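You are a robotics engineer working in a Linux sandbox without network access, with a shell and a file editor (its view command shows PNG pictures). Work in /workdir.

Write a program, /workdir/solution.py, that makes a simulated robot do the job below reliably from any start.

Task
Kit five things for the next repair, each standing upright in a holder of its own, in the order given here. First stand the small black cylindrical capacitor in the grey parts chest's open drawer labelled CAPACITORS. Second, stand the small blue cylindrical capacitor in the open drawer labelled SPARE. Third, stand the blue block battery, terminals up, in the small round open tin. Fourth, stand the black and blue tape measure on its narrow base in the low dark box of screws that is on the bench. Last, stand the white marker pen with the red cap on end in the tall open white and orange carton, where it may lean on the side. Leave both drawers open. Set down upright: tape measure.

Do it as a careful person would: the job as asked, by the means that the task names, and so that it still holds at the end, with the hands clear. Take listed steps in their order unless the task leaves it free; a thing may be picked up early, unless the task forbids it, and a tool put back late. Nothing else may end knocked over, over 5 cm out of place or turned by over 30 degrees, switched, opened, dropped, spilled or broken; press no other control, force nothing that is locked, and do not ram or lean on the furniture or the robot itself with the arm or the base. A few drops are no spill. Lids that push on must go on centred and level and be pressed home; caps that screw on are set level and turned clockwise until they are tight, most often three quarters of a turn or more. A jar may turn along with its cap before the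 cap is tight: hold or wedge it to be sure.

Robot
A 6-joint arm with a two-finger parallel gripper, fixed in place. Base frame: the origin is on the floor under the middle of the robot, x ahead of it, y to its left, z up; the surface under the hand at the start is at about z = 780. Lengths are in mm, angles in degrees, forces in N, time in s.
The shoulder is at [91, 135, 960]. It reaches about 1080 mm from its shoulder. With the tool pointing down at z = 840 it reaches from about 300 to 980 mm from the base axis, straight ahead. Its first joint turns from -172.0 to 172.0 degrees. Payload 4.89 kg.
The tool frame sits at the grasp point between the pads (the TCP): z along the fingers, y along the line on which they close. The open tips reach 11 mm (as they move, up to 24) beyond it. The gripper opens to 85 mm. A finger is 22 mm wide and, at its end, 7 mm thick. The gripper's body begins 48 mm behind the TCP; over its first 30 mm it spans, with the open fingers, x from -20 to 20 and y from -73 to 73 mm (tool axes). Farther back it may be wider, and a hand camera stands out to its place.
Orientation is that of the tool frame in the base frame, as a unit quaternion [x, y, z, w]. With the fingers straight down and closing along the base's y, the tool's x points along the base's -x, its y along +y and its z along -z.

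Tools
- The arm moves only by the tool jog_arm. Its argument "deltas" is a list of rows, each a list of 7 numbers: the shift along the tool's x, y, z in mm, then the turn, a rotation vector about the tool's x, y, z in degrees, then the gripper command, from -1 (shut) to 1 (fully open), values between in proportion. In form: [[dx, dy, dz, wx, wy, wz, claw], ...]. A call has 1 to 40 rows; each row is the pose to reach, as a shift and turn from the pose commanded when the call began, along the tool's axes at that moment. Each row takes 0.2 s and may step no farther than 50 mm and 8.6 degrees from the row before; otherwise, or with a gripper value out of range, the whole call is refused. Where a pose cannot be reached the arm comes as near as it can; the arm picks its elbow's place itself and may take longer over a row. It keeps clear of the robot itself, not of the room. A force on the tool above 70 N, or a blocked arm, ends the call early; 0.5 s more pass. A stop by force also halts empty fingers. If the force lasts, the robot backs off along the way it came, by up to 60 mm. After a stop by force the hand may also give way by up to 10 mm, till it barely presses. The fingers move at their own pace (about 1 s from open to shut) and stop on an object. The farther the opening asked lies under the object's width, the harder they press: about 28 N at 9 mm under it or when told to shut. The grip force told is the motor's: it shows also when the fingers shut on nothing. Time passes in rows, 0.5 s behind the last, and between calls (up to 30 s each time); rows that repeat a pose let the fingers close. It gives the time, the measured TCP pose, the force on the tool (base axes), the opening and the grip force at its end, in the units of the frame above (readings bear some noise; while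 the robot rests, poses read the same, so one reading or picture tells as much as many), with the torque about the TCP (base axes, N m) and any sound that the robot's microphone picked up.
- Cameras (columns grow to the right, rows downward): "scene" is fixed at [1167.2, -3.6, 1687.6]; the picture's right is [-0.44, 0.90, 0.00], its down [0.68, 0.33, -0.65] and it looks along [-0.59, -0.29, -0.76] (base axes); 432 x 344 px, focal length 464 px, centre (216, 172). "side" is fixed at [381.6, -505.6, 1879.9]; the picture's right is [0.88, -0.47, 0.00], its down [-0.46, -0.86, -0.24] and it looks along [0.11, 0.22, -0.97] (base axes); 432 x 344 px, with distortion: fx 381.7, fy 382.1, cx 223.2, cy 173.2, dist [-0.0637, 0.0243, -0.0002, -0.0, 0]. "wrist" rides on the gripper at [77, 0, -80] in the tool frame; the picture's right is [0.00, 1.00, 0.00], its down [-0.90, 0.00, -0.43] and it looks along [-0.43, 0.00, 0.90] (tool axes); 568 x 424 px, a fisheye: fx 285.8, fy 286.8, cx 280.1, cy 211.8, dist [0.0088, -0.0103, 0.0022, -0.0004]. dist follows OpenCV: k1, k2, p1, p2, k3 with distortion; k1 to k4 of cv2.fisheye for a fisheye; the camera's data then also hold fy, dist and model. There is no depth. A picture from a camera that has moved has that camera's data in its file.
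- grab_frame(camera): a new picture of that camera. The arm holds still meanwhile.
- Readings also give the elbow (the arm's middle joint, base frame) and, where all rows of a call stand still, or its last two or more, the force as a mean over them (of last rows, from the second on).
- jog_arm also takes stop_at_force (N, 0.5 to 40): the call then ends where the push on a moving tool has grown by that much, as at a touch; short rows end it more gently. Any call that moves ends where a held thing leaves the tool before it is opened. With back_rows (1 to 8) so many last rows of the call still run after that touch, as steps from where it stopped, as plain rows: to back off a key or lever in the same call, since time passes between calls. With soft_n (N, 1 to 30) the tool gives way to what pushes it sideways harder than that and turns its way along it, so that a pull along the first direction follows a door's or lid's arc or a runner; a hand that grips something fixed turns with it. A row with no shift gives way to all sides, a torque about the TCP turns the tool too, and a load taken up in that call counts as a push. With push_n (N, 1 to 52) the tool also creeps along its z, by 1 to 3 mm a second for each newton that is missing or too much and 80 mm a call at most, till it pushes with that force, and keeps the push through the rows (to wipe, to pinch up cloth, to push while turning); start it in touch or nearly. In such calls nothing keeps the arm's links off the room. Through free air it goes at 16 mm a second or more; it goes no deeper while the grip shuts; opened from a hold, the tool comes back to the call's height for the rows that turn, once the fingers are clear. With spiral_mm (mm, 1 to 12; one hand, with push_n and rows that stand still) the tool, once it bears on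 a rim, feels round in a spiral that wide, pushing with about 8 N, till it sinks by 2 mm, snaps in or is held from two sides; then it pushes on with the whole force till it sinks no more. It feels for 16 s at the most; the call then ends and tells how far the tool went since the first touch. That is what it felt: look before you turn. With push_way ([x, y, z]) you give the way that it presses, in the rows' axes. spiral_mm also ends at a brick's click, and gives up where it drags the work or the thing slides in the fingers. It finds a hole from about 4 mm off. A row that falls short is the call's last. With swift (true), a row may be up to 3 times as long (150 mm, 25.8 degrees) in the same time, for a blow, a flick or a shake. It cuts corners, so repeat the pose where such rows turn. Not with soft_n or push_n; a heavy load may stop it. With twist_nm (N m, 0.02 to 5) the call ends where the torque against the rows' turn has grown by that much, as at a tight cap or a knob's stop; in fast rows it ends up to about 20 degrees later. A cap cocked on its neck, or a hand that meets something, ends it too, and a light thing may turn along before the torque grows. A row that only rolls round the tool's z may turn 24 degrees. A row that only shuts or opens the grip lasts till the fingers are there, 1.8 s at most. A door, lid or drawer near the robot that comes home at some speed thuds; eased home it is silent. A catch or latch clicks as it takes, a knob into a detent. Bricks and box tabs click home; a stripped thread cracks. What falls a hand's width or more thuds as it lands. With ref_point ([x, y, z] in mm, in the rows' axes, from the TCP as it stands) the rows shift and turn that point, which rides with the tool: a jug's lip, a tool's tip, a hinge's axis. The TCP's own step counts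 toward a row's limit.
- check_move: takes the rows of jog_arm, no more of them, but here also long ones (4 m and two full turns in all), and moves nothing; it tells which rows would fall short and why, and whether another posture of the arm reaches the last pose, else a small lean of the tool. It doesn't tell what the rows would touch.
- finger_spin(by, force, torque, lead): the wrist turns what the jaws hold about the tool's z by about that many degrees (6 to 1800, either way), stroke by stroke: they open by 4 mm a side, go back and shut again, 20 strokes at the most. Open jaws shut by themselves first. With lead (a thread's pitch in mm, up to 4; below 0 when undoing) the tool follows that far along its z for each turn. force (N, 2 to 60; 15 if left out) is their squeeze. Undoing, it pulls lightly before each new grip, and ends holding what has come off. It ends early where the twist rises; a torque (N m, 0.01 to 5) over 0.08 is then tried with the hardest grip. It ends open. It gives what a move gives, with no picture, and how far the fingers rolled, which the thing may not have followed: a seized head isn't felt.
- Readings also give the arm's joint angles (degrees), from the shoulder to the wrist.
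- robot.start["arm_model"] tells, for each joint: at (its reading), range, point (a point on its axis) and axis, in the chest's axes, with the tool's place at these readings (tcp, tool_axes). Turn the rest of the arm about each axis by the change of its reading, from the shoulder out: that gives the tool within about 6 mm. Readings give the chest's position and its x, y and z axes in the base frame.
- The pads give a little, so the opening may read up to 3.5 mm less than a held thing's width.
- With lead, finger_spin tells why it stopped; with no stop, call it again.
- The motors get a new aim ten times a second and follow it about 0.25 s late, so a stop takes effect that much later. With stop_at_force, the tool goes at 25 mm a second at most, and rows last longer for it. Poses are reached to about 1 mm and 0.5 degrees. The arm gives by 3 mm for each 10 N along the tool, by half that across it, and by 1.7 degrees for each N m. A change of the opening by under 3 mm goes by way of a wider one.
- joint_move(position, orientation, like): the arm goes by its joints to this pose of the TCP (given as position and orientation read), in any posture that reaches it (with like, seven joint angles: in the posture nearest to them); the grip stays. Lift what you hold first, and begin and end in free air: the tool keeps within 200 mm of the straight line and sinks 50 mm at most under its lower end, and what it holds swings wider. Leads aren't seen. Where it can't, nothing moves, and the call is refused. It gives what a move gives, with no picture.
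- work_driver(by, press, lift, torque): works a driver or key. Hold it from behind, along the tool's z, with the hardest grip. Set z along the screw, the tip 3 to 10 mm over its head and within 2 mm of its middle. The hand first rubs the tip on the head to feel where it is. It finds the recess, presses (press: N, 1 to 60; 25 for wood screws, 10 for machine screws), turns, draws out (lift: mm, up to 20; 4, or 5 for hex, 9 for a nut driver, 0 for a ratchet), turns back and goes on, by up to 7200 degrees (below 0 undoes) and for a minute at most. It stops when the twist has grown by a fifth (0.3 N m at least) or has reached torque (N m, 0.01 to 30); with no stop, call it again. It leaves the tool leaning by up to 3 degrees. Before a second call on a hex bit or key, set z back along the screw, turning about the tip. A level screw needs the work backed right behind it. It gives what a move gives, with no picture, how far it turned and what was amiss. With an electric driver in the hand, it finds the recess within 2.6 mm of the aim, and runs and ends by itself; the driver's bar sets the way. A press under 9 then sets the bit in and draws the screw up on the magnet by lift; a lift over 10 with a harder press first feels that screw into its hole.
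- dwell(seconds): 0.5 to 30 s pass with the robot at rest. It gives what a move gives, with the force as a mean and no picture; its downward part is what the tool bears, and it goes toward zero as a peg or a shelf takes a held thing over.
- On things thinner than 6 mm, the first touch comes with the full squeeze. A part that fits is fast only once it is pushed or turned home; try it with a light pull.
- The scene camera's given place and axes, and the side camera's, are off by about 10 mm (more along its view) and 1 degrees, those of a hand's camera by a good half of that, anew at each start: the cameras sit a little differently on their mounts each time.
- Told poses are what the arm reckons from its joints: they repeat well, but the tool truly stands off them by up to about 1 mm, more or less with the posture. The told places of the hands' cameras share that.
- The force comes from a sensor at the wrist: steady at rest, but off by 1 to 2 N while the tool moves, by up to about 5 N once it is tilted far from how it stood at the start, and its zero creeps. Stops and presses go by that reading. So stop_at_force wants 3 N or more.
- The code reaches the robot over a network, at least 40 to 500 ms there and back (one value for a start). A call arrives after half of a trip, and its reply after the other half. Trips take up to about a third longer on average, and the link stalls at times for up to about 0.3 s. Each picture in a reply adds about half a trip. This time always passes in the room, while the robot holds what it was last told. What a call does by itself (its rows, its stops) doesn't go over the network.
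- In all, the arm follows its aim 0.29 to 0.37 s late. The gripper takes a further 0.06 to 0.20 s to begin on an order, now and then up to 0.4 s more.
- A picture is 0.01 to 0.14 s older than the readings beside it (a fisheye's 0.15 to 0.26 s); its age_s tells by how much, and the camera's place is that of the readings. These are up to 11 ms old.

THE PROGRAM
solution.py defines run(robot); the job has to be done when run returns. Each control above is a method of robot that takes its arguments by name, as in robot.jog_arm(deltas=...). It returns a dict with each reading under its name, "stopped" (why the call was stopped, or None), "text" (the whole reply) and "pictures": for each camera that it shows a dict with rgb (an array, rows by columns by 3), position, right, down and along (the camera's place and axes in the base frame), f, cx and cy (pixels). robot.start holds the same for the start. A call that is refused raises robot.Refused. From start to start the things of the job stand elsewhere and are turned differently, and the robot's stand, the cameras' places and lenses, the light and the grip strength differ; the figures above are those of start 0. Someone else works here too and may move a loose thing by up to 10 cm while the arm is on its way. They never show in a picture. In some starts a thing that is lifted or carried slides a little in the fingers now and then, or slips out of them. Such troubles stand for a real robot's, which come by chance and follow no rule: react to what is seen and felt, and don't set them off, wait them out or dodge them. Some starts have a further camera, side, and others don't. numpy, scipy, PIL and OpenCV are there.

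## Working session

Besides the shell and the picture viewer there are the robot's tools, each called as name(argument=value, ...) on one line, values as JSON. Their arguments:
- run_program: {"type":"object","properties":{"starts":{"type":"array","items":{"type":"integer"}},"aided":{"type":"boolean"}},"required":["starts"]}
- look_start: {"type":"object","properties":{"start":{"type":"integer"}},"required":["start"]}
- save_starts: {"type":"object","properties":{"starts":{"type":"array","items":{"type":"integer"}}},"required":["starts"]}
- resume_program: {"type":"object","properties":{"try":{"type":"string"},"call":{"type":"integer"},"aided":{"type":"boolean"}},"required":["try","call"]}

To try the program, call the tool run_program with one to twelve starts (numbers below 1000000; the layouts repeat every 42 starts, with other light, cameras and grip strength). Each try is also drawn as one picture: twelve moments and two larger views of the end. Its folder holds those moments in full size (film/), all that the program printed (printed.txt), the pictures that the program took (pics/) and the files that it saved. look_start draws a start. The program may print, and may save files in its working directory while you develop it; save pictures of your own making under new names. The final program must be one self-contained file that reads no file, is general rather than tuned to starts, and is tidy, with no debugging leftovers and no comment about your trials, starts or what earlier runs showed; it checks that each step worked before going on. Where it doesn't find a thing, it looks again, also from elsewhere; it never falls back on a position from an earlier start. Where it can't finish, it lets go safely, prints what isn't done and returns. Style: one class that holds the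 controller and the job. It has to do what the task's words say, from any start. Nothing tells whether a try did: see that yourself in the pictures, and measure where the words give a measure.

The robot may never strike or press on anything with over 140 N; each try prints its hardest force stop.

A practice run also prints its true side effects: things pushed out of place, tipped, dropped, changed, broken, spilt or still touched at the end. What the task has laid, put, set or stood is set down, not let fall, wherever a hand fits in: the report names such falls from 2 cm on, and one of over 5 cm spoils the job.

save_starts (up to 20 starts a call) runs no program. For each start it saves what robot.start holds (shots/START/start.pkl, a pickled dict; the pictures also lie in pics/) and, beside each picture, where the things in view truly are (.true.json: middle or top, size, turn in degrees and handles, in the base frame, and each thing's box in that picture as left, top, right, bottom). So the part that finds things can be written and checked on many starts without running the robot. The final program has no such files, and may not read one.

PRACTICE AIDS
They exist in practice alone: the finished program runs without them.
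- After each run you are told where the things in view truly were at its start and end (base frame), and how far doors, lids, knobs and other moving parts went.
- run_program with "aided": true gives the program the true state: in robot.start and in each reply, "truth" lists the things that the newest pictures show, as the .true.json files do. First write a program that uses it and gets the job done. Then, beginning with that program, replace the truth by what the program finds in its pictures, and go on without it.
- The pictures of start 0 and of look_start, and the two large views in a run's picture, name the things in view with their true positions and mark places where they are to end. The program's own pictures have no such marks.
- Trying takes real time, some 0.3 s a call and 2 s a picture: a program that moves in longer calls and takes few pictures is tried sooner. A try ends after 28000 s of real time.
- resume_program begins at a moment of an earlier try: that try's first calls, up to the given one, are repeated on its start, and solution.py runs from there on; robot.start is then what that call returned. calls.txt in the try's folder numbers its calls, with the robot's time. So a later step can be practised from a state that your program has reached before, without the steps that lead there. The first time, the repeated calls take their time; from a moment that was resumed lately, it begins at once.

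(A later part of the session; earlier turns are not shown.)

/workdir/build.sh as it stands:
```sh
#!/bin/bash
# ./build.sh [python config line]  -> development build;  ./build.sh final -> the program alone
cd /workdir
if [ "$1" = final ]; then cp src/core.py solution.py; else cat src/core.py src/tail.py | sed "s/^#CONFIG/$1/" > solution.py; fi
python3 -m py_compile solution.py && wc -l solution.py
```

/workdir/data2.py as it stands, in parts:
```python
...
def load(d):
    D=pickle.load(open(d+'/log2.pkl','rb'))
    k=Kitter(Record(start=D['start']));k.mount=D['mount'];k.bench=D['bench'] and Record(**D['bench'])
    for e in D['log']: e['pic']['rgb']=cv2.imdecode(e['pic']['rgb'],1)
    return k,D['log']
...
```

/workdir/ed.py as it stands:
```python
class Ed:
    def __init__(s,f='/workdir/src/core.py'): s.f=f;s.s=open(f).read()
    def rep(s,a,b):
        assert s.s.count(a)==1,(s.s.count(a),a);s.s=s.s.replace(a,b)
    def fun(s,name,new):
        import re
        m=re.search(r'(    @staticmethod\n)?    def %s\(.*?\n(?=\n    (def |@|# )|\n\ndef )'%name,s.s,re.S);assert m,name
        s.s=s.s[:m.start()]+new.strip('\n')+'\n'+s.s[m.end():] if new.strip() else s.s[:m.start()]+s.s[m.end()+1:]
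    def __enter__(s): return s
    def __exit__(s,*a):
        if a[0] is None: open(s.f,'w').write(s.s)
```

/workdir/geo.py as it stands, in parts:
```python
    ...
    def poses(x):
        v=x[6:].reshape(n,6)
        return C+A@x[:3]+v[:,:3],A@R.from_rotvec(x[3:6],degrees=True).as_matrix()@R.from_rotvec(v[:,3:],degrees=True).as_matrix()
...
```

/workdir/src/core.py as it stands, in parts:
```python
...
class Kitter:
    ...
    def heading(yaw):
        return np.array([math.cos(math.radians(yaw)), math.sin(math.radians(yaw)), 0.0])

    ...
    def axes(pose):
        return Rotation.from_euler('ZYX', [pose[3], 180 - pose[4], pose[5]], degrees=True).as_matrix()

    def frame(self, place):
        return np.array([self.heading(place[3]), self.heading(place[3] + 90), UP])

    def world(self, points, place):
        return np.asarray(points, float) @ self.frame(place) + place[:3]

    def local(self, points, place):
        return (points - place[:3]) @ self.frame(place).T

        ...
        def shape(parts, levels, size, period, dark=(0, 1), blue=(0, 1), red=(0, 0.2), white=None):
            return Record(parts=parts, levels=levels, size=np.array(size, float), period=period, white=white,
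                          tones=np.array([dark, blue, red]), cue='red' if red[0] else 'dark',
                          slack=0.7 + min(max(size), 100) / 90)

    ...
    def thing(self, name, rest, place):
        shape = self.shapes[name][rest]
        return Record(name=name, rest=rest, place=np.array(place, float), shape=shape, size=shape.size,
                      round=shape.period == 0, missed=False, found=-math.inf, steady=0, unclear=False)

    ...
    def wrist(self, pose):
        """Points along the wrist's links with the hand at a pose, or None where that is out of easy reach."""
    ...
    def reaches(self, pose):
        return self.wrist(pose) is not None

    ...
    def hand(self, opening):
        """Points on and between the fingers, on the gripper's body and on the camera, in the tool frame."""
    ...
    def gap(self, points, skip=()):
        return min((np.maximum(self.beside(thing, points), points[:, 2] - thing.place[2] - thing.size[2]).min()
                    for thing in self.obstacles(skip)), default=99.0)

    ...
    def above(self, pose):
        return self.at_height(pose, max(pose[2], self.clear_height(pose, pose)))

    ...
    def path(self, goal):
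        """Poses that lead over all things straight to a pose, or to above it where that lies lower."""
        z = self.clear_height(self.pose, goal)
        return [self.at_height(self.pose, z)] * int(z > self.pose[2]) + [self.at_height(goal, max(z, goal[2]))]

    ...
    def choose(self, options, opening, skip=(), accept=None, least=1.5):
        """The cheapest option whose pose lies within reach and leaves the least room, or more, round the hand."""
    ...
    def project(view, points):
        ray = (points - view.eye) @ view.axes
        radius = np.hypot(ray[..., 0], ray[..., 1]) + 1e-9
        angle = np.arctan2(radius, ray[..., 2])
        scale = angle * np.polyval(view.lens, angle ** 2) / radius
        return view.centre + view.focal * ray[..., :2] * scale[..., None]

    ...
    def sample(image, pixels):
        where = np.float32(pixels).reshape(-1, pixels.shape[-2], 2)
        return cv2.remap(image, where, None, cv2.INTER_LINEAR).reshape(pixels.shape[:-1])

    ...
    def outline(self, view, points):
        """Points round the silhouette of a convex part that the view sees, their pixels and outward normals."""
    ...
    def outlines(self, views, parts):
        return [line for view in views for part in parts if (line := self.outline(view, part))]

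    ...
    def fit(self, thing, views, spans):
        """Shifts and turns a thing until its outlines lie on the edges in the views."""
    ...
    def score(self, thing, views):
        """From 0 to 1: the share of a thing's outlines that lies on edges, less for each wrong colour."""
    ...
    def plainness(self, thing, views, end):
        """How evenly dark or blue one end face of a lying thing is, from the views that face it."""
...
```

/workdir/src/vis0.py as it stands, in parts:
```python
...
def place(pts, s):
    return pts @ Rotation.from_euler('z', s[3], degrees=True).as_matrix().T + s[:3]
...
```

View /workdir/v/a.png

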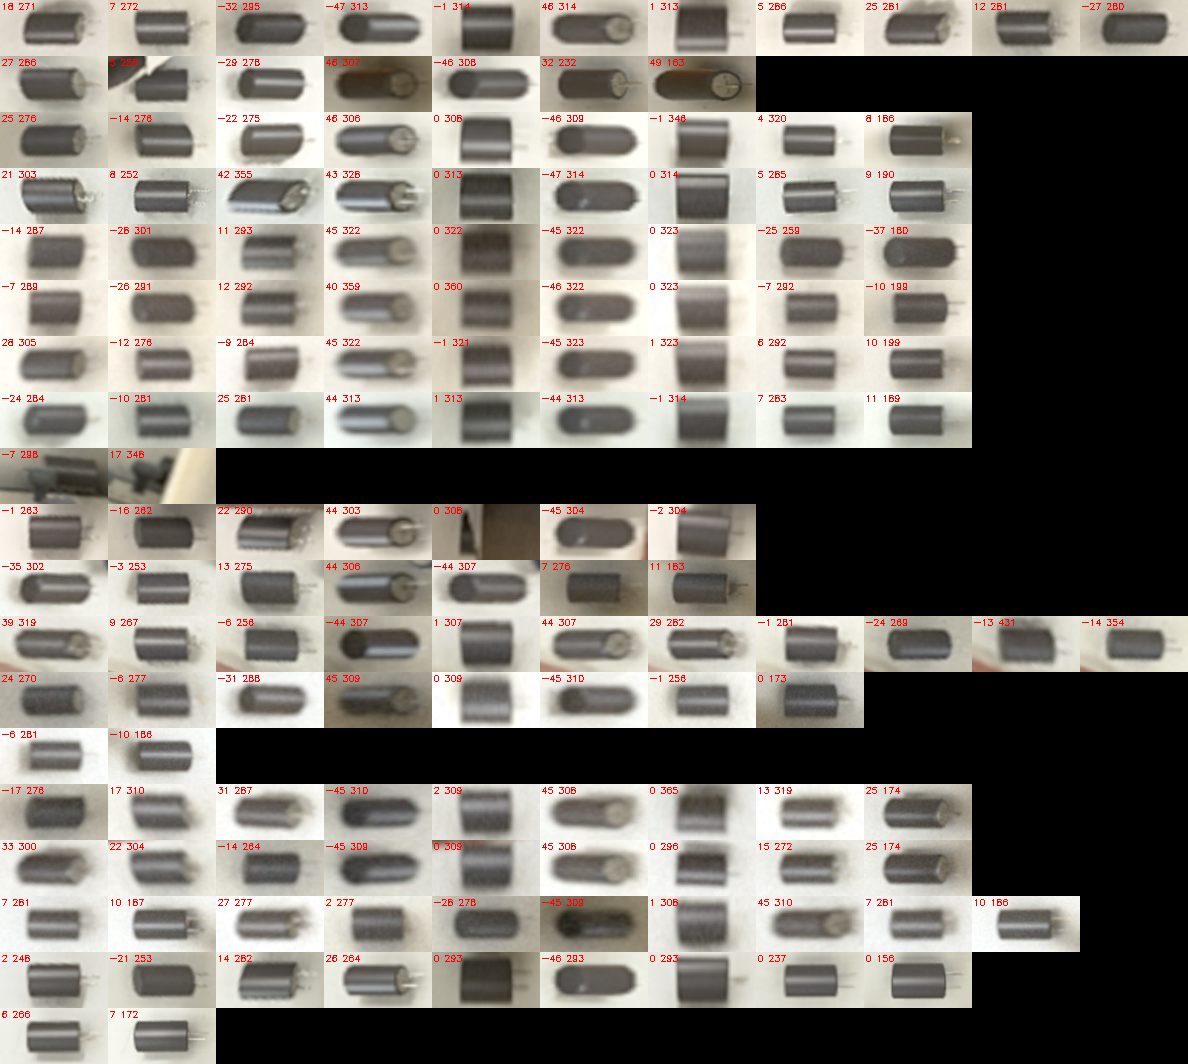

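```bash
cd /workdir && cat > t29.py <<'E'
from data2 import *
k,L=load('runs/024_start142');D=pickle.load(open('t27.pkl','rb'))
def marks(t0,v,end):
    t=k.thing(t0.name,t0.rest,t0.place);k.fit(t,[v],(2,.6))
    length,width,height=t.size
    across,up=np.meshgrid(*[np.linspace(-.25,.25,9)]*2)
    face=k.world(np.dstack([0*up+end*length/2,across*width,(up+.5)*height]),t.place)
    px=k.project(v,face);g=k.sample(v.grey,px).astype(float)
    line=k.outline(v,k.world(t.shape.parts[0],t.place))
    if line is None: return None
    out=k.sample(v.grey,line.pixels+5*line.normals).astype(float)
    ins=k.sample(v.grey,line.middle+np.array([.2,.4,.6])[:,None,None]*(line.pixels-line.middle)).astype(float)
    return [np.median(g)/np.median(out),np.median(g)/np.percentile(ins,25),(np.median(g)-np.percentile(ins,25))/(np.median(out)-np.percentile(ins,25)),k.sample(v.blue,px).mean(),g.std()/(g.mean()+1)]
for name in ('black','blue'):
  R={1:[],-1:[]}
  for o in D:
    if o['name']!=name+' capacitor': continue
    for v in o['views']:
        for a in ('ink','blue','red','dark','seen'): setattr(v,a,np.float32(getattr(v,a)))
    t=k.thing(o['name'],'side',o['place']);s=''
    for end in (1,-1):
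        M=[m for v in o['views'] if end*k.local(v.eye,t.place)[0]>12.5+.35*(v.eye[2]-780) and k.score(t,[v])>.6 and (m:=marks(t,v,end))]
        R[end]+=M;s+=' %2d %s'%(end,np.mean(M,0) if M else None)
    print(name,s)
  for end in R: print(name,end,len(R[end]),np.percentile(R[end],[0,10,50,90,100],axis=0).T)
E
python3 t29.py
```

```text
black   1 [0.51 1.97 0.33 0.   0.08] -1 [ 0.21  0.8  -0.07  0.    0.05]
black   1 [0.69 2.29 0.55 0.   0.09] -1 [ 0.19  0.76 -0.08  0.    0.07]
black   1 [0.54 1.88 0.35 0.   0.07] -1 [ 0.24  0.93 -0.03  0.    0.09]
black   1 [0.48 1.62 0.26 0.   0.19] -1 [ 0.23  0.85 -0.06  0.    0.07]
black   1 [0.49 1.59 0.26 0.   0.07] -1 [0.32 1.17 0.06 0.   0.12]
black   1 [0.46 1.44 0.2  0.   0.07] -1 [0.31 1.06 0.03 0.   0.1 ]
black   1 [0.43 1.43 0.19 0.   0.11] -1 [ 0.23  0.83 -0.07  0.    0.12]
black   1 [0.47 1.56 0.24 0.   0.07] -1 [0.27 1.04 0.01 0.01 0.11]
black   1 None -1 None
black   1 [0.4  1.56 0.19 0.   0.16] -1 [ 0.26  0.93 -0.03  0.    0.08]
black   1 [0.53 1.65 0.3  0.   0.1 ] -1 [ 0.22  0.81 -0.07  0.    0.05]
black   1 [0.47 1.66 0.26 0.   0.1 ] -1 [ 0.26  0.91 -0.04  0.    0.06]
black   1 [0.62 2.03 0.45 0.   0.08] -1 [ 0.21  0.78 -0.08  0.    0.15]
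black   1 None -1 None
black   1 [0.48 1.77 0.28 0.   0.09] -1 [ 0.18  0.82 -0.05  0.    0.11]
black   1 [0.47 1.74 0.27 0.   0.08] -1 [ 0.19  0.91 -0.02  0.    0.1 ]
black   1 [0.44 1.54 0.21 0.   0.12] -1 [ 0.26  0.88 -0.05  0.    0.12]
black   1 [0.52 1.44 0.25 0.   0.15] -1 [0.32 1.12 0.05 0.   0.06]
black   1 None -1 None
black 1 38 [[0.39 0.42 0.49 0.61 0.77]
 [1.4  1.44 1.71 2.09 2.5 ]
 [0.17 0.2  0.29 0.44 0.66]
 [0.   0.   0.   0.   0.  ]
 [0.05 0.06 0.08 0.15 0.22]]
black -1 32 [[ 0.18  0.19  0.23  0.35  0.41]
 [ 0.62  0.73  0.87  1.24  1.35]
 [-0.17 -0.1  -0.05  0.09  0.15]
 [ 0.    0.    0.    0.    0.02]
 [ 0.04  0.05  0.08  0.15  0.16]]
blue   1 [0.54 1.53 0.29 0.01 0.08] -1 [ 0.26  0.69 -0.18  0.1   0.07]
blue   1 [0.55 1.53 0.3  0.   0.09] -1 [ 0.27  0.71 -0.18  0.1   0.08]
blue   1 [0.45 1.39 0.19 0.   0.08] -1 [ 0.27  0.83 -0.08  0.5   0.04]
blue   1 [0.59 1.43 0.3  0.   0.25] -1 None
blue   1 [0.58 1.46 0.31 0.   0.11] -1 [ 0.26  0.66 -0.22  0.1   0.05]
blue   1 [0.57 1.45 0.3  0.01 0.11] -1 [ 0.25  0.66 -0.21  0.11  0.06]
blue   1 None -1 None
blue   1 None -1 None
blue   1 [0.56 1.51 0.3  0.   0.11] -1 [ 0.27  0.8  -0.11  0.29  0.12]
blue   1 None -1 None
blue   1 [0.48 1.28 0.17 0.   0.06] -1 [0.36 1.14 0.06 0.36 0.06]
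blue   1 None -1 None
blue   1 [0.45 1.23 0.12 0.01 0.19] -1 [ 0.28  0.81 -0.1   0.44  0.04]
blue   1 [0.48 1.4  0.21 0.01 0.07] -1 [ 0.25  0.7  -0.17  0.11  0.11]
blue   1 None -1 None
blue   1 [0.58 1.48 0.31 0.01 0.06] -1 [ 0.24  0.66 -0.19  0.29  0.06]
blue   1 None -1 None
blue   1 [0.53 1.48 0.27 0.01 0.11] -1 [ 0.31  0.87 -0.09  0.14  0.06]
blue   1 [0.49 1.33 0.19 0.01 0.11] -1 [ 0.26  0.79 -0.1   0.44  0.06]
blue 1 23 [[0.42 0.44 0.52 0.63 0.68]
 [1.12 1.22 1.41 1.6  1.67]
 [0.09 0.13 0.23 0.39 0.46]
 [0.   0.   0.   0.01 0.02]
 [0.04 0.06 0.09 0.16 0.25]]
blue -1 20 [[ 0.22  0.24  0.27  0.32  0.43]
 [ 0.62  0.66  0.75  1.03  1.34]
 [-0.22 -0.21 -0.15  0.01  0.16]
 [ 0.04  0.06  0.2   0.45  0.55]
 [ 0.02  0.04  0.06  0.1   0.15]]
```

```bash
cd /workdir && python3 - <<'E'
from ed import Ed
with Ed() as e:
    e.fun('plainness','''    def plainness(self, thing, views, end):
        """How evenly dark or blue one end face of a lying thing is against the bench, in the views that face it."""
        length, width, height = thing.size
        across, up = np.meshgrid(*[np.linspace(-0.27, 0.27, 9)] * 2)
        face = np.dstack([0 * up + end * length / 2, across * width, (up + 0.5) * height])
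        marks = []
        for view in views:
            same = self.thing(thing.name, thing.rest, thing.place)
            self.fit(same, [view], (2, 0.6))
            line = self.outline(view, self.world(same.shape.parts[0], same.place))
            if line and end * self.local(view.eye, same.place)[0] > length / 2 + 0.3 * (view.eye[2] - same.place[2]):
                pixels = self.project(view, self.world(face, same.place))
                grey, bench = self.sample(view.grey, pixels), self.sample(view.grey, line.pixels + 5 * line.normals)
                marks.append(self.sample(view.blue, pixels).mean() - np.median(grey) / (np.median(bench) + 1)
                             - grey.std() / (grey.mean() + 1))
        return np.mean(marks) if marks else thing.shape.tones[1, 0] - 0.47
''')
E
cat > t30.py <<'E'
# every face_top of the logs again
from data2 import *
import os,re
rows=[]
for f in sorted(glob.glob('runs/*/printed.txt')):
    d=os.path.dirname(f);T=open(f).read()
    if not os.path.exists(d+'/log2.pkl') or 'END b' not in T: continue
    k,L=load(d);ids=[];lines=T.split('\n');block=[]
    for j,l in enumerate(lines):
        if l.startswith('  PIC'): ids.append(int(l.split()[1]))
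        if l.startswith('  BEST') and not lines[j+1].startswith('  END'): ids=[]
        if l.startswith('SOUGHT') and lines[j-1].startswith('  END'):
            m=re.match(r'SOUGHT (.*) (\w+) \[(.*?)\] \S+ ERR \[(.*?)\]',l)
            if not m: continue
            name,rest=m.group(1,2);p=np.array(m.group(3).split(),float);e=np.array(m.group(4).split(),float)
            if np.linalg.norm(e)>12: continue
            t=k.thing(name,rest,p);V=[(i,view(k,L[i])) for i in ids[-4:]];V=[(i,v) for i,v in V if k.score(t,[v])>.35]
            a,b=(k.plainness(t,[v for i,v in V],s) for s in (1,-1));truth=-e@k.heading(p[3])[:2]
            print(d[5:],name[:5],rest,'top %.2f foot %.2f'%(a,b),'old',lines[j-2].split()[-1],lines[j-1].split()[-1],'truth %.1f'%truth,'' if name=='battery' or (b-a)*np.sign(truth)>.1 else 'BAD',len(rows) if name=='battery' else '')
            if name=='battery':
                ims=[]
                for i,v in V:
                    x,y=np.meshgrid(np.arange(-45,45,.6),np.arange(-24,24,.6))
                    ims.append(cv2.remap(L[i]['pic']['rgb'][...,::-1],np.float32(k.project(v,k.world(np.dstack([x,-y,0*x+10]),t.place))),None,cv2.INTER_CUBIC))
                rows.append(np.hstack((ims+[ims[0]*0]*4)[:4]))
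if len(rows)%2: rows.append(rows[0]*0)
cv2.imwrite('v/a.png',np.vstack([np.hstack(rows[i:i+2]) for i in range(0,len(rows),2)]))
E
python3 t30.py
```

```text
009_start2 blue  side top -0.61 foot -0.14 old 0.79 0.56 truth 3.2  
009_start2 batte side top -0.57 foot -0.23 old 0.88 0.78 truth 1.6  0
009_start2 batte side top -0.70 foot 0.30 old 0.71 0.68 truth -0.3  1
009_start3 blue  side top -0.62 foot -0.16 old 0.78 0.55 truth 5.0  
009_start3 blue  side top -0.65 foot -0.17 old 0.78 0.80 truth 5.7  
009_start3 blue  side top -0.53 foot 0.14 old 0.64 0.78 truth 4.9  
009_start3 batte edge top -0.42 foot 0.05 old 0.75 0.67 truth 2.8  2
016_start26 blue  side top -0.39 foot -0.48 old 0.68 0.70 truth -4.4 BAD 
016_start26 blue  side top -0.50 foot -0.26 old 0.61 0.81 truth 5.1  
016_start26 blue  side top -0.47 foot -0.23 old 0.65 0.82 truth 5.0  
017_start12 black side top -0.59 foot -0.30 old 0.71 0.46 truth 4.8  
017_start12 black side top -0.59 foot -0.26 old 0.74 0.45 truth 4.8  
018_start25 batte edge top -0.56 foot 0.30 old 1.45 0.46 truth 2.7  3
019_start24 batte side top -0.65 foot 0.28 old 0.59 1.25 truth 3.5  4
019_start25 batte edge top -0.60 foot 0.29 old 1.39 0.42 truth 2.5  5
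020_start38 batte side top -0.17 foot 0.32 old 1.42 0.90 truth 2.2  6
021_start100 black side top -0.69 foot -0.26 old 0.64 0.70 truth 5.4  
021_start100 black side top -0.57 foot -0.28 old 0.44 0.69 truth 5.4  
021_start100 batte side top -0.50 foot -0.13 old 0.92 1.16 truth 2.2  7
021_start101 black side top -0.71 foot -0.31 old 0.35 0.62 truth 4.8  
021_start101 blue  side top -0.68 foot 0.12 old 1.10 0.58 truth 4.9  
021_start102 black side top -0.42 foot -0.56 old 0.52 0.48 truth -4.7  
021_start102 black side top -0.38 foot -0.54 old 0.52 0.42 truth -5.0  
021_start102 black side top -0.59 foot -0.39 old 0.44 0.45 truth 5.5  
021_start102 blue  side top -0.66 foot -0.23 old 0.59 0.79 truth 4.3  
021_start102 batte side top -0.28 foot 0.14 old 0.65 1.17 truth 1.3  8
021_start102 batte edge top -0.38 foot 0.07 old 0.68 1.10 truth 1.4  9
021_start103 black side top -0.44 foot -0.45 old 0.41 0.42 truth 5.4 BAD 
021_start103 black side top -0.51 foot -0.36 old 0.50 0.61 truth 4.5  
021_start103 blue  side top -0.70 foot 0.24 old 0.40 1.06 truth 4.7  
021_start103 batte side top -0.17 foot 0.39 old 0.90 1.54 truth 1.9  10
021_start103 batte side top -0.93 foot 0.38 old 1.54 0.16 truth 1.4  11
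021_start103 batte side top -0.44 foot 0.27 old 1.37 0.65 truth 2.0  12
021_start104 blue  side top -0.55 foot 0.08 old 0.55 1.09 truth 4.6  
021_start104 batte side top -0.58 foot 0.30 old 1.36 0.53 truth 1.2  13
021_start104 batte side top -0.53 foot 0.33 old 1.43 0.54 truth 1.4  14
021_start105 blue  side top -0.47 foot -0.41 old 0.56 0.31 truth 6.3 BAD 
021_start106 batte side top -0.23 foot -0.17 old 0.80 0.90 truth 2.3  15
021_start107 black side top -0.61 foot -0.36 old 0.45 0.59 truth 5.5  
021_start107 blue  side top -0.71 foot 0.12 old 0.61 1.12 truth 5.6  
023_start137 black side top -0.64 foot -0.30 old 0.59 0.70 truth 5.2  
023_start137 black side top -0.54 foot -0.29 old 0.65 0.51 truth 4.5  
024_start142 black side top -0.36 foot -0.70 old 0.62 0.53 truth -6.4  
024_start142 black side top -0.57 foot -0.42 old 0.67 0.45 truth 4.6  
024_start142 black side top -0.53 foot -0.31 old 0.63 0.47 truth 3.8  
024_start142 black side top -0.50 foot -0.37 old 0.62 0.53 truth 3.2  
024_start142 blue  side top -0.54 foot -0.26 old 0.56 0.81 truth 5.0  
024_start142 batte edge top -0.17 foot 0.18 old 0.90 1.26 truth 1.1  16
024_start143 blue  side top -0.58 foot -0.07 old 0.98 0.47 truth 4.1  
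024_start143 batte edge top -0.50 foot 0.33 old 0.57 1.44 truth 3.1  17
024_start144 black side top -0.67 foot -0.32 old 0.43 0.62 truth 4.1  
024_start144 blue  side top -0.62 foot -0.39 old 0.68 0.47 truth 6.1  
024_start144 blue  side top -0.58 foot 0.10 old 1.14 0.51 truth 4.6  
024_start144 batte edge top -0.47 foot 0.36 old 0.57 1.50 truth 0.9  18
```

View /workdir/v/a.png

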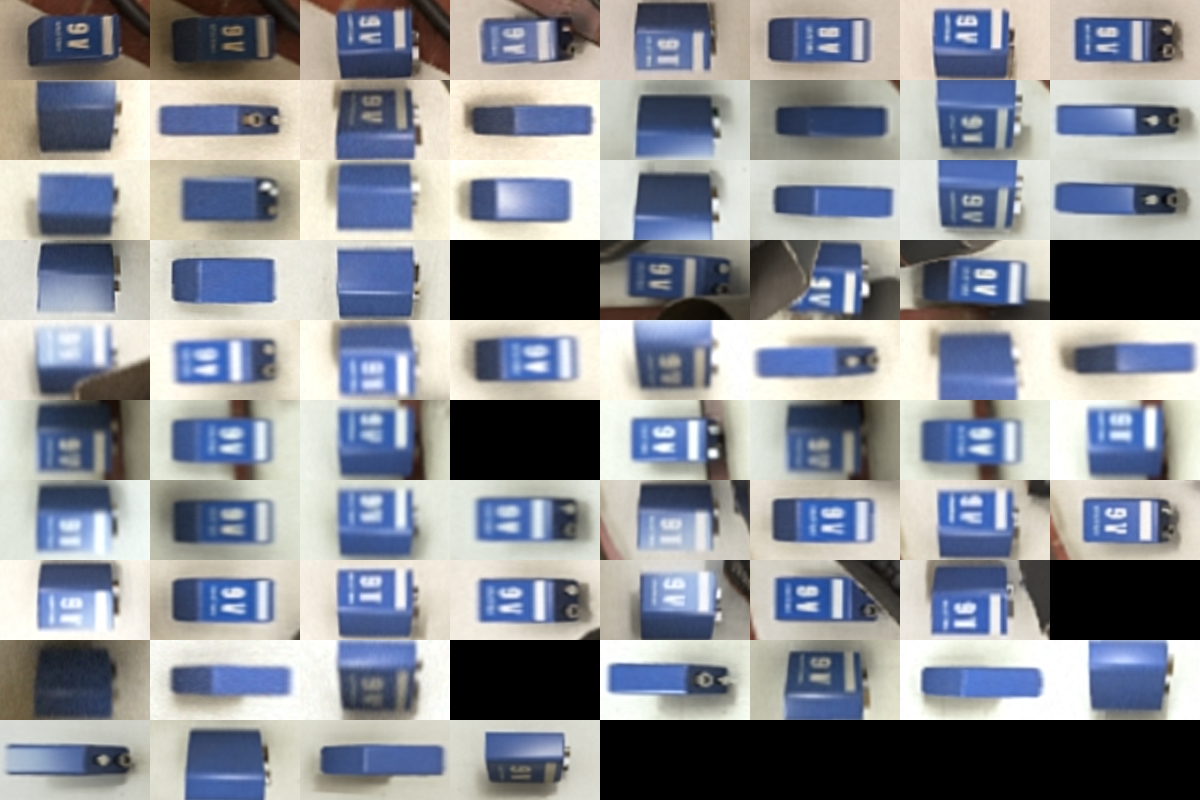

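```bash
cd /workdir && python3 - <<'E'
from ed import Ed
with Ed() as e:
    e.rep("abs(lead) < 0.06","abs(lead) < 0.1")
E
awk 'length>120{print FILENAME":"NR": "$0}' src/core.py; python3 -m pyflakes src/core.py 2>&1 | head; python3 - <<'E'
import ast
t=ast.parse(open('/workdir/src/core.py').read())
c=[n for n in t.body if isinstance(n,ast.ClassDef)][0]
print([ (f.name,f.end_lineno-f.lineno) for f in c.body if isinstance(f,ast.FunctionDef) and not ast.get_docstring(f)])
src=open('/workdir/src/core.py').read()
print([f.name for f in c.body if isinstance(f,ast.FunctionDef) and src.count('.'+f.name)==0])
print(len([f for f in c.body if isinstance(f,ast.FunctionDef)]))
E
```

```text
src/core.py:336:         for option in sorted(options, key=lambda option: option.cost - min(option.gap, 12) - 8 * min(option.gap - 3, 0)):
python3.13: No module named pyflakes
[('__init__', 13), ('heading', 1), ('wrap', 1), ('axes', 1), ('frame', 1), ('world', 1), ('local', 1), ('block', 1), ('rod', 1), ('thing', 3), ('fixture', 1), ('measured', 3), ('rows', 4), ('check_load', 5), ('move', 2), ('set_grip', 2), ('at_height', 1), ('bearing', 1), ('reaches', 1), ('obstacles', 2), ('gap', 2), ('above', 1), ('reachable', 2), ('travel', 1), ('grid', 2), ('shoot', 2), ('in_sight', 4), ('project', 5), ('rays', 5), ('sample', 2), ('outlines', 1), ('mean_inside', 6), ('around', 1), ('grasp_pose', 3), ('run', 10)]
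['__init__']
100
```

```bash
cd /workdir && python3 - <<'E'
from ed import Ed
import re
docs={
 'axes':"The tool's axes at a pose, as columns.",
 'world':"Points given in the frame of a place, in the base frame.",
 'local':"Points given in the base frame, in the frame of a place.",
 'thing':"A loose thing, resting in some way at a place.",
 'fixture':"A fixed block that the hand has to keep clear of.",
 'measured':"The pose that the last reading tells.",
 'rows':"The poses as rows for jog_arm.",
 'check_load':"Notices when the held thing is gone.",
 'bearing':"The heading of a point from the arm's first joint.",
 'gap':"The least distance from the points to any known thing.",
 'above':"A pose, raised until it is clear of all things.",
 'reachable':"Whether the arm can follow straight legs through the poses.",
 'grid':"A level grid of points round a place.",
 'shoot':"A wrist picture, with the pose and the opening that go with it.",
 'in_sight':"Whether a thing is near and nothing known hides it from a view.",
 'project':"The pixels at which the fisheye sees the points.",
 'rays':"The directions of the pixels, in the camera's frame.",
 'mean_inside':"The mean of a cue within the outlines.",
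 'grasp_pose':"The pose at which the shut fingertips meet a grasp's aim.",
 'run':"Does the steps in their order, as far as they can be done, and ends with the hand empty and clear.",
}
with Ed() as e:
    for name,doc in docs.items():
        e.s,n=re.subn(r'(\n    def %s\(.*\):\n)'%name,lambda m:m.group(1)+'        """%s"""\n'%doc,e.s);assert n==1,name
    e.fun('choose','''    def choose(self, options, opening, skip=(), accept=None, least=1.5):
        """The cheapest option whose pose lies within reach and leaves the least room, or more, round the hand."""
        for option in options:
            option.gap = self.gap(self.hand(opening(option)) @ self.axes(option.pose).T + option.pose[:3], skip)
            option.cost -= min(option.gap, 12) + 8 * min(option.gap - 3, 0)
        for option in sorted(options, key=lambda option: option.cost):
            if (option.gap > least and self.reaches(option.pose) and self.gap(self.wrist(option.pose)) > 65
                    and self.reaches(self.above(option.pose)) and (accept is None or accept(option))):
                return option
        return None
''')
E
awk 'length>120{print FILENAME":"NR": "$0}' src/core.py; ./build.sh
```

```text
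1360 solution.py
```

run_program(starts=[137,145,146,147,148,149,150,151,152,153,154,155], aided=true)

```text
start 137: the program ran to its end; ended at 636 s after 275 calls; force stops 0; side effects: none; picture: runs/025_start137/film.png
truly, at the start (base frame, mm): capacitor middle [382.0, -170.0, 798.0], turned 118.0 degrees; capacitors drawer top [693.0, -537.0, 900.0], turned -135.0 degrees; capacitor middle [397.0, -108.0, 798.0], turned 91.0 degrees; spare drawer top [559.0, -672.0, 900.0], turned -135.0 degrees; block battery middle [508.0, -216.0, 804.0], turned -47.0 degrees; small tin middle [252.0, -282.0, 799.0], turned 92.0 degrees; tape measure middle [583.0, 56.0, 813.0], turned -157.0 degrees; box of wood screws middle [586.0, -184.0, 806.0], turned 131.0 degrees; marker pen middle [761.0, 103.0, 789.0], turned 28.0 degrees; light bulb box middle [682.0, -144.0, 839.0], turned 132.0 degrees; wooden stand middle [1811.0, 661.0, 415.0], turned -76.0 degrees
truly, at the end (base frame, mm): capacitor middle [687.0, -533.0, 919.0], turned 135.0 degrees; capacitors drawer top [693.0, -537.0, 900.0], turned -135.0 degrees; capacitor middle [553.0, -667.0, 919.0], turned 91.0 degrees; spare drawer top [559.0, -672.0, 900.0], turned -135.0 degrees; block battery middle [253.0, -283.0, 806.0], turned -45.0 degrees; small tin middle [252.0, -282.0, 799.0], turned 92.0 degrees; tape measure middle [586.0, -184.0, 816.0], turned 129.0 degrees; box of wood screws middle [586.0, -184.0, 806.0], turned 131.0 degrees; marker pen middle [679.0, -148.0, 850.0], turned -142.0 degrees; light bulb box middle [682.0, -144.0, 839.0], turned 132.0 degrees; wooden stand middle [1811.0, 661.0, 415.0], turned -76.0 degrees
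truly, parts that move: air heat knob turns from 0 (shut) to 270 (open) degrees: 0 at the start, 0 to 0 on the way, 0 at the end; air flow knob turns from 0 (shut) to 270 (open) degrees: 135 at the start, 135 to 135 on the way, 135 at the end; air switch turns from -12 (shut) to 12 (open) degrees: -12 at the start, -12 to -12 on the way, -12 at the end; alcohol spray bottle trigger turns from 0 (shut) to 20 (open) degrees: -0 at the start, -0 to -0 on the way, -0 at the end; iron heat knob turns from 0 (shut) to 270 (open) degrees: 0 at the start, 0 to 0 on the way, 0 at the end; right bench drawer slides from 0 (shut) to 300 (open) mm: 0 at the start, 0 to 0 on the way, 0 at the end; capacitors drawer slides from 0 (shut) to 105 (open) mm: 105 at the start, 105 to 105 on the way, 105 at the end; spare drawer slides from 0 (shut) to 105 (open) mm: 105 at the start, 105 to 105 on the way, 105 at the end












































































































































































































































































































































































































































































































































































































































































































































































































































































































































































































































































































































































































































































































































































































































































































































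





















































































































































































































































































































































































































































































































































































































































































































































































































































































































































































































































.

start 145: the program ran to its end; ended at 366 s after 169 calls; force stops 0; side effects: none; picture: runs/025_start145/film.png
truly, at the start (base frame, mm): capacitor middle [510.0, -310.0, 798.0], turned -2.0 degrees; capacitors drawer top [693.0, -537.0, 900.0], turned -135.0 degrees; capacitor middle [363.0, -170.0, 798.0], turned 132.0 degrees; spare drawer top [559.0, -672.0, 900.0], turned -135.0 degrees; block battery middle [570.0, -189.0, 804.0], turned -157.0 degrees; small tin middle [221.0, -336.0, 799.0], turned -124.0 degrees; tape measure middle [589.0, 2.0, 813.0], turned -83.0 degrees; box of wood screws middle [428.0, -238.0, 806.0], turned 84.0 degrees; marker pen middle [723.0, 29.0, 789.0], turned 77.0 degrees; light bulb box middle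 [646.0, -112.0, 839.0], turned -7.0 degrees; wooden stand middle [1811.0, 661.0, 415.0], turned -76.0 degrees
truly, at the end (base frame, mm): capacitor middle [689.0, -531.0, 919.0], turned -1.0 degrees; capacitors drawer top [693.0, -537.0, 900.0], turned -135.0 degrees; capacitor middle [553.0, -667.0, 919.0], turned 133.0 degrees; spare drawer top [559.0, -672.0, 900.0], turned -135.0 degrees; block battery middle [221.0, -337.0, 806.0], turned -155.0 degrees; small tin middle [221.0, -336.0, 799.0], turned -124.0 degrees; tape measure middle [429.0, -239.0, 816.0], turned -96.0 degrees; box of wood screws middle [428.0, -238.0, 806.0], turned 84.0 degrees; marker pen middle [647.0, -104.0, 850.0], turned 89.0 degrees; light bulb box middle [646.0, -112.0, 839.0], turned -7.0 degrees; wooden stand middle [1811.0, 661.0, 415.0], turned -76.0 degrees
truly, parts that move: air heat knob turns from 0 (shut) to 270 (open) degrees: 0 at the start, 0 to 0 on the way, 0 at the end; air flow knob turns from 0 (shut) to 270 (open) degrees: 135 at the start, 135 to 135 on the way, 135 at the end; iron heat knob turns from 0 (shut) to 270 (open) degrees: 0 at the start, 0 to 0 on the way, 0 at the end; alcohol spray bottle trigger turns from 0 (shut) to 20 (open) degrees: -0 at the start, -0 to -0 on the way, -0 at the end; right bench drawer slides from 0 (shut) to 300 (open) mm: 0 at the start, 0 to 0 on the way, 0 at the end; capacitors drawer slides from 0 (shut) to 105 (open) mm: 105 at the start, 104.9 to 105 on the way, 104.9 at the end; spare drawer slides from 0 (shut) to 105 (open) mm: 105 at the start, 105 to 105 on the way, 105 at the end; cells drawer slides from 0 (shut) to 105 (open) mm: 0 at the start, 0 to 0 on the way, 0 at the end














































































































































































































































































































































































































































































































































































































































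



















































































































































































































































































































































































































































































































































































































































































































































































































































































































































































































































































































































































































































































































































































































































































































































































































































































































































































































































































































































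.

start 146: the program ran to its end; ended at 333 s after 151 calls; force stops 0; side effects: none; picture: runs/025_start146/film.png
truly, at the start (base frame, mm): capacitor middle [370.0, -320.0, 798.0], turned -36.0 degrees; capacitors drawer top [693.0, -608.0, 900.0], turned -135.0 degrees; capacitor middle [400.0, -211.0, 798.0], turned -118.0 degrees; spare drawer top [559.0, -743.0, 900.0], turned -135.0 degrees; block battery middle [439.0, -179.0, 804.0], turned -158.0 degrees; small tin middle [397.0, -428.0, 799.0], turned -166.0 degrees; tape measure middle [604.0, -85.0, 813.0], turned -3.0 degrees; box of wood screws middle [525.0, -230.0, 806.0], turned -156.0 degrees; marker pen middle [685.0, 31.0, 789.0], turned -144.0 degrees; light bulb box middle [700.0, -218.0, 839.0], turned 150.0 degrees; wooden stand middle [1811.0, 591.0, 415.0], turned -76.0 degrees; paint brush middle [410.0, -615.0, 787.0], turned -47.0 degrees; mobile phone middle [576.0, -541.0, 784.0], turned 150.0 degrees; charging plug middle [616.0, -472.0, 784.0], turned 150.0 degrees; spare drawer middle [569.0, -753.0, 913.0], slid to 105.0 (shut 0.0, open 105.0)
truly, at the end (base frame, mm): capacitor middle [687.0, -604.0, 919.0], turned -32.0 degrees; capacitors drawer top [693.0, -608.0, 900.0], turned -135.0 degrees; capacitor middle [553.0, -738.0, 919.0], turned 178.0 degrees; spare drawer top [559.0, -743.0, 900.0], turned -135.0 degrees; block battery middle [397.0, -428.0, 806.0], turned -155.0 degrees; small tin middle [397.0, -428.0, 799.0], turned -166.0 degrees; tape measure middle [526.0, -231.0, 816.0], turned 24.0 degrees; box of wood screws middle [526.0, -230.0, 806.0], turned -156.0 degrees; marker pen middle [696.0, -213.0, 850.0], turned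 56.0 degrees; light bulb box middle [700.0, -218.0, 839.0], turned 150.0 degrees; wooden stand middle [1811.0, 591.0, 415.0], turned -76.0 degrees; paint brush middle [410.0, -615.0, 787.0], turned -47.0 degrees; mobile phone middle [576.0, -541.0, 784.0], turned 150.0 degrees; charging plug middle [616.0, -472.0, 784.0], turned 150.0 degrees; spare drawer middle [569.0, -753.0, 913.0], slid to 105.0 (shut 0.0, open 105.0); capacitors drawer middle [704.0, -618.0, 913.0], slid to 105.0 (shut 0.0, open 105.0)
truly, parts that move: spare drawer slides from 0 (shut) to 105 (open) mm: 105 at the start, 105 to 105 on the way, 105 at the end; air heat knob turns from 0 (shut) to 270 (open) degrees: 0 at the start, 0 to 0 on the way, 0 at the end; air flow knob turns from 0 (shut) to 270 (open) degrees: 135 at the start, 135 to 135 on the way, 135 at the end; iron heat knob turns from 0 (shut) to 270 (open) degrees: 0 at the start, 0 to 0 on the way, 0 at the end; alcohol spray bottle trigger turns from 0 (shut) to 20 (open) degrees: -0 at the start, -0 to -0 on the way, -0 at the end; right bench drawer slides from 0 (shut) to 300 (open) mm: 0 at the start, 0 to 0 on the way, 0 at the end; capacitors drawer slides from 0 (shut) to 105 (open) mm: 105 at the start, 105 to 105 on the way, 105 at the end; cells drawer slides from 0 (shut) to 105 (open) mm: 0 at the start, 0 to 0 on the way, 0 at the end




















































































































































































































































































































































































































































































































































































































































































































































































































































































































































































































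













































































































































































































































































































































































































































































































































































































































































































































































































































































































































































































































































































































































































































































































































































































































































































































































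.

start 147: the program ran to its end; ended at 496 s after 213 calls; force stops 0; side effects: none; picture: runs/025_start147/film.png
truly, at the start (base frame, mm): capacitor middle [265.0, -345.0, 798.0], turned 69.0 degrees; capacitors drawer top [729.0, -572.0, 900.0], turned -135.0 degrees; capacitor middle [388.0, -431.0, 798.0], turned -140.0 degrees; spare drawer top [594.0, -707.0, 900.0], turned -135.0 degrees; block battery middle [540.0, -88.0, 804.0], turned 129.0 degrees; small tin middle [302.0, -391.0, 799.0], turned -17.0 degrees; tape measure middle [682.0, 58.0, 813.0], turned -124.0 degrees; box of wood screws middle [482.0, -302.0, 806.0], turned 140.0 degrees; marker pen middle [711.0, -40.0, 789.0], turned 26.0 degrees; light bulb box middle [612.0, -157.0, 839.0], turned -22.0 degrees; wooden stand middle [1846.0, 626.0, 415.0], turned -76.0 degrees; tin lid middle [884.0, 36.0, 785.0], turned -135.0 degrees
truly, at the end (base frame, mm): capacitor middle [723.0, -567.0, 919.0], turned 60.0 degrees; capacitors drawer top [729.0, -572.0, 900.0], turned -135.0 degrees; capacitor middle [589.0, -701.0, 919.0], turned -140.0 degrees; spare drawer top [594.0, -707.0, 900.0], turned -135.0 degrees; block battery middle [301.0, -392.0, 806.0], turned 125.0 degrees; small tin middle [302.0, -391.0, 799.0], turned -17.0 degrees; tape measure middle [481.0, -300.0, 816.0], turned -36.0 degrees; box of wood screws middle [482.0, -302.0, 806.0], turned 141.0 degrees; marker pen middle [609.0, -161.0, 850.0], turned 81.0 degrees; light bulb box middle [613.0, -156.0, 839.0], turned -23.0 degrees; wooden stand middle [1846.0, 626.0, 415.0], turned -76.0 degrees; tin lid middle [884.0, 36.0, 785.0], turned -135.0 degrees
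truly, parts that move: air heat knob turns from 0 (shut) to 270 (open) degrees: 0 at the start, 0 to 0 on the way, 0 at the end; air switch turns from -12 (shut) to 12 (open) degrees: -12 at the start, -12 to -12 on the way, -12 at the end; alcohol spray bottle trigger turns from 0 (shut) to 20 (open) degrees: -0 at the start, -0 to -0 on the way, -0 at the end; iron heat knob turns from 0 (shut) to 270 (open) degrees: 0 at the start, 0 to 0 on the way, 0 at the end; right bench drawer slides from 0 (shut) to 300 (open) mm: 0 at the start, 0 to 0 on the way, 0 at the end; capacitors drawer slides from 0 (shut) to 105 (open) mm: 105 at the start, 105 to 105 on the way, 105 at the end; spare drawer slides from 0 (shut) to 105 (open) mm: 105 at the start, 105 to 105 on the way, 105 at the end; cells drawer slides from 0 (shut) to 105 (open) mm: 0 at the start, 0 to 0 on the way, 0 at the end

























































































































































































































































































































































































































































































































































































































































































































































































































































































































































































































































































































































































































































































































































































































































































































































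








































































































































































































































































































































































































































































































































































































































































































































































































































































































































































































































.

start 148: the program ran to its end; ended at 337 s after 158 calls; force stops 0; side effects: none; picture: runs/025_start148/film.png
truly, at the start (base frame, mm): capacitor middle [438.0, -149.0, 798.0], turned -35.0 degrees; capacitors drawer top [729.0, -573.0, 900.0], turned -135.0 degrees; capacitor middle [401.0, -371.0, 798.0], turned -162.0 degrees; spare drawer top [594.0, -707.0, 900.0], turned -135.0 degrees; block battery middle [594.0, -358.0, 804.0], turned 125.0 degrees; small tin middle [482.0, -474.0, 799.0], turned 36.0 degrees; tape measure middle [687.0, -239.0, 813.0], turned 10.0 degrees; box of wood screws middle [472.0, -281.0, 806.0], turned -107.0 degrees; marker pen middle [747.0, 50.0, 789.0], turned -27.0 degrees; light bulb box middle [849.0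, -56.0, 839.0], turned -7.0 degrees; wooden stand middle [1846.0, 626.0, 415.0], turned -76.0 degrees; paint brush middle [460.0, -594.0, 787.0], turned -47.0 degrees
truly, at the end (base frame, mm): capacitors drawer top [729.0, -573.0, 900.0], turned -135.0 degrees; capacitor middle [589.0, -701.0, 919.0], turned -119.0 degrees; spare drawer top [594.0, -707.0, 900.0], turned -135.0 degrees; block battery middle [484.0, -473.0, 806.0], turned 125.0 degrees; small tin middle [483.0, -474.0, 799.0], turned 37.0 degrees; tape measure middle [372.0, -280.0, 816.0], turned 69.0 degrees; box of wood screws middle [374.0, -280.0, 806.0], turned -110.0 degrees; marker pen middle [848.0, -56.0, 850.0], turned 80.0 degrees; light bulb box middle [849.0, -56.0, 839.0], turned -7.0 degrees; wooden stand middle [1846.0, 626.0, 415.0], turned -76.0 degrees; paint brush middle [460.0, -594.0, 787.0], turned -47.0 degrees
truly, parts that move: air heat knob turns from 0 (shut) to 270 (open) degrees: 0 at the start, 0 to 0 on the way, 0 at the end; air flow knob turns from 0 (shut) to 270 (open) degrees: 135 at the start, 135 to 135 on the way, 135 at the end; iron heat knob turns from 0 (shut) to 270 (open) degrees: 0 at the start, 0 to 0 on the way, 0 at the end; air switch turns from -12 (shut) to 12 (open) degrees: -12 at the start, -12 to -12 on the way, -12 at the end; alcohol spray bottle trigger turns from 0 (shut) to 20 (open) degrees: -0 at the start, -0 to -0 on the way, -0 at the end; right bench drawer slides from 0 (shut) to 300 (open) mm: 0 at the start, 0 to 0 on the way, 0 at the end; capacitors drawer slides from 0 (shut) to 105 (open) mm: 105 at the start, 104.5 to 105 on the way, 104.5 at the end; spare drawer slides from 0 (shut) to 105 (open) mm: 105 at the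 start, 104.9 to 105 on the way, 104.9 at the end














































































































































































































































































































































































































































































































































































































































































































































































































































































































































































































































































































































































































































































































































































































































































































































































































































































































































































































































































































































































































































































































































































































































































































































































































































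



















































































































































.

start 149: the program ran to its end; ended at 435 s after 176 calls; force stops 0; side effects: none; picture: runs/025_start149/film.png
truly, at the start (base frame, mm): capacitor middle [279.0, -397.0, 798.0], turned -137.0 degrees; capacitors drawer top [693.0, -608.0, 900.0], turned -135.0 degrees; capacitor middle [187.0, -392.0, 798.0], turned -139.0 degrees; spare drawer top [559.0, -743.0, 900.0], turned -135.0 degrees; block battery middle [470.0, -155.0, 804.0], turned -36.0 degrees; small tin middle [246.0, -346.0, 799.0], turned 95.0 degrees; tape measure middle [416.0, -376.0, 813.0], turned 152.0 degrees; box of wood screws middle [502.0, -426.0, 806.0], turned 54.0 degrees; marker pen middle [563.0, -71.0, 789.0], turned -37.0 degrees; light bulb box middle [741.0, -167.0, 839.0], turned 88.0 degrees; wooden stand middle [1811.0, 591.0, 415.0], turned -76.0 degrees
truly, at the end (base frame, mm): capacitor middle [690.0, -601.0, 919.0], turned -136.0 degrees; capacitors drawer top [693.0, -608.0, 900.0], turned -135.0 degrees; capacitor middle [554.0, -736.0, 919.0], turned -170.0 degrees; spare drawer top [559.0, -743.0, 900.0], turned -135.0 degrees; block battery middle [248.0, -346.0, 806.0], turned -35.0 degrees; small tin middle [247.0, -346.0, 799.0], turned 96.0 degrees; tape measure middle [501.0, -426.0, 816.0], turned -127.0 degrees; box of wood screws middle [502.0, -426.0, 806.0], turned 53.0 degrees; marker pen middle [741.0, -167.0, 850.0], turned 83.0 degrees; light bulb box middle [741.0, -167.0, 839.0], turned 88.0 degrees; wooden stand middle [1811.0, 591.0, 415.0], turned -76.0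 degrees
truly, parts that move: air heat knob turns from 0 (shut) to 270 (open) degrees: 0 at the start, 0 to 0 on the way, 0 at the end; air flow knob turns from 0 (shut) to 270 (open) degrees: 135 at the start, 135 to 135 on the way, 135 at the end; iron heat knob turns from 0 (shut) to 270 (open) degrees: 0 at the start, 0 to 0 on the way, 0 at the end; alcohol spray bottle trigger turns from 0 (shut) to 20 (open) degrees: -0 at the start, -0 to -0 on the way, -0 at the end; right bench drawer slides from 0 (shut) to 300 (open) mm: 0 at the start, 0 to 0 on the way, 0 at the end; capacitors drawer slides from 0 (shut) to 105 (open) mm: 105 at the start, 104.9 to 105 on the way, 105 at the end; spare drawer slides from 0 (shut) to 105 (open) mm: 105 at the start, 104.9 to 105 on the way, 104.9 at the end; cells drawer slides from 0 (shut) to 105 (open) mm: 0 at the start, 0 to 0 on the way, 0 at the end








































































































































































































































































































































































































































































































































































































































































































































































































































































































































































































































































































































































































































































































































































































































































































































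

























































































































































































































































































































































































































































































































































































































































































































































































































































































































































































































































.

start 150: the program ran to its end; ended at 406 s after 177 calls; force stops 0; side effects: none; picture: runs/025_start150/film.png
truly, at the start (base frame, mm): capacitor middle [328.0, -257.0, 798.0], turned -108.0 degrees; capacitors drawer top [729.0, -572.0, 900.0], turned -135.0 degrees; capacitor middle [274.0, -295.0, 798.0], turned -86.0 degrees; spare drawer top [594.0, -707.0, 900.0], turned -135.0 degrees; block battery middle [458.0, -386.0, 804.0], turned 171.0 degrees; small tin middle [252.0, -348.0, 799.0], turned -41.0 degrees; tape measure middle [543.0, -107.0, 813.0], turned -86.0 degrees; box of wood screws middle [682.0, -153.0, 806.0], turned 141.0 degrees; marker pen middle [786.0, -20.0, 789.0], turned -158.0 degrees; light bulb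 box middle [630.0, -240.0, 839.0], turned 165.0 degrees; wooden stand middle [1846.0, 626.0, 415.0], turned -76.0 degrees
truly, at the end (base frame, mm): capacitor middle [722.0, -568.0, 919.0], turned -108.0 degrees; capacitors drawer top [729.0, -572.0, 900.0], turned -135.0 degrees; capacitor middle [589.0, -702.0, 919.0], turned -55.0 degrees; spare drawer top [594.0, -707.0, 900.0], turned -135.0 degrees; block battery middle [252.0, -350.0, 806.0], turned 173.0 degrees; small tin middle [252.0, -349.0, 799.0], turned -42.0 degrees; tape measure middle [683.0, -151.0, 816.0], turned -41.0 degrees; box of wood screws middle [682.0, -152.0, 806.0], turned 141.0 degrees; marker pen middle [630.0, -241.0, 850.0], turned -98.0 degrees; light bulb box middle [630.0, -240.0, 839.0], turned 165.0 degrees; wooden stand middle [1846.0, 626.0, 415.0], turned -76.0 degrees
truly, parts that move: air heat knob turns from 0 (shut) to 270 (open) degrees: 0 at the start, 0 to 0 on the way, 0 at the end; air flow knob turns from 0 (shut) to 270 (open) degrees: 135 at the start, 135 to 135 on the way, 135 at the end; air switch turns from -12 (shut) to 12 (open) degrees: -12 at the start, -12 to -12 on the way, -12 at the end; alcohol spray bottle trigger turns from 0 (shut) to 20 (open) degrees: -0 at the start, -0 to -0 on the way, -0 at the end; iron heat knob turns from 0 (shut) to 270 (open) degrees: 0 at the start, 0 to 0 on the way, 0 at the end; right bench drawer slides from 0 (shut) to 300 (open) mm: 0 at the start, 0 to 0 on the way, 0 at the end; capacitors drawer slides from 0 (shut) to 105 (open) mm: 105 at the start, 105 to 105 on the way, 105 at the end; spare drawer slides from 0 (shut) to 105 (open) mm: 105 at the start, 105 to 105 on the way, 105 at the end
























































































































































































































































































































































































































































































































































































































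
































































































































































































































































































































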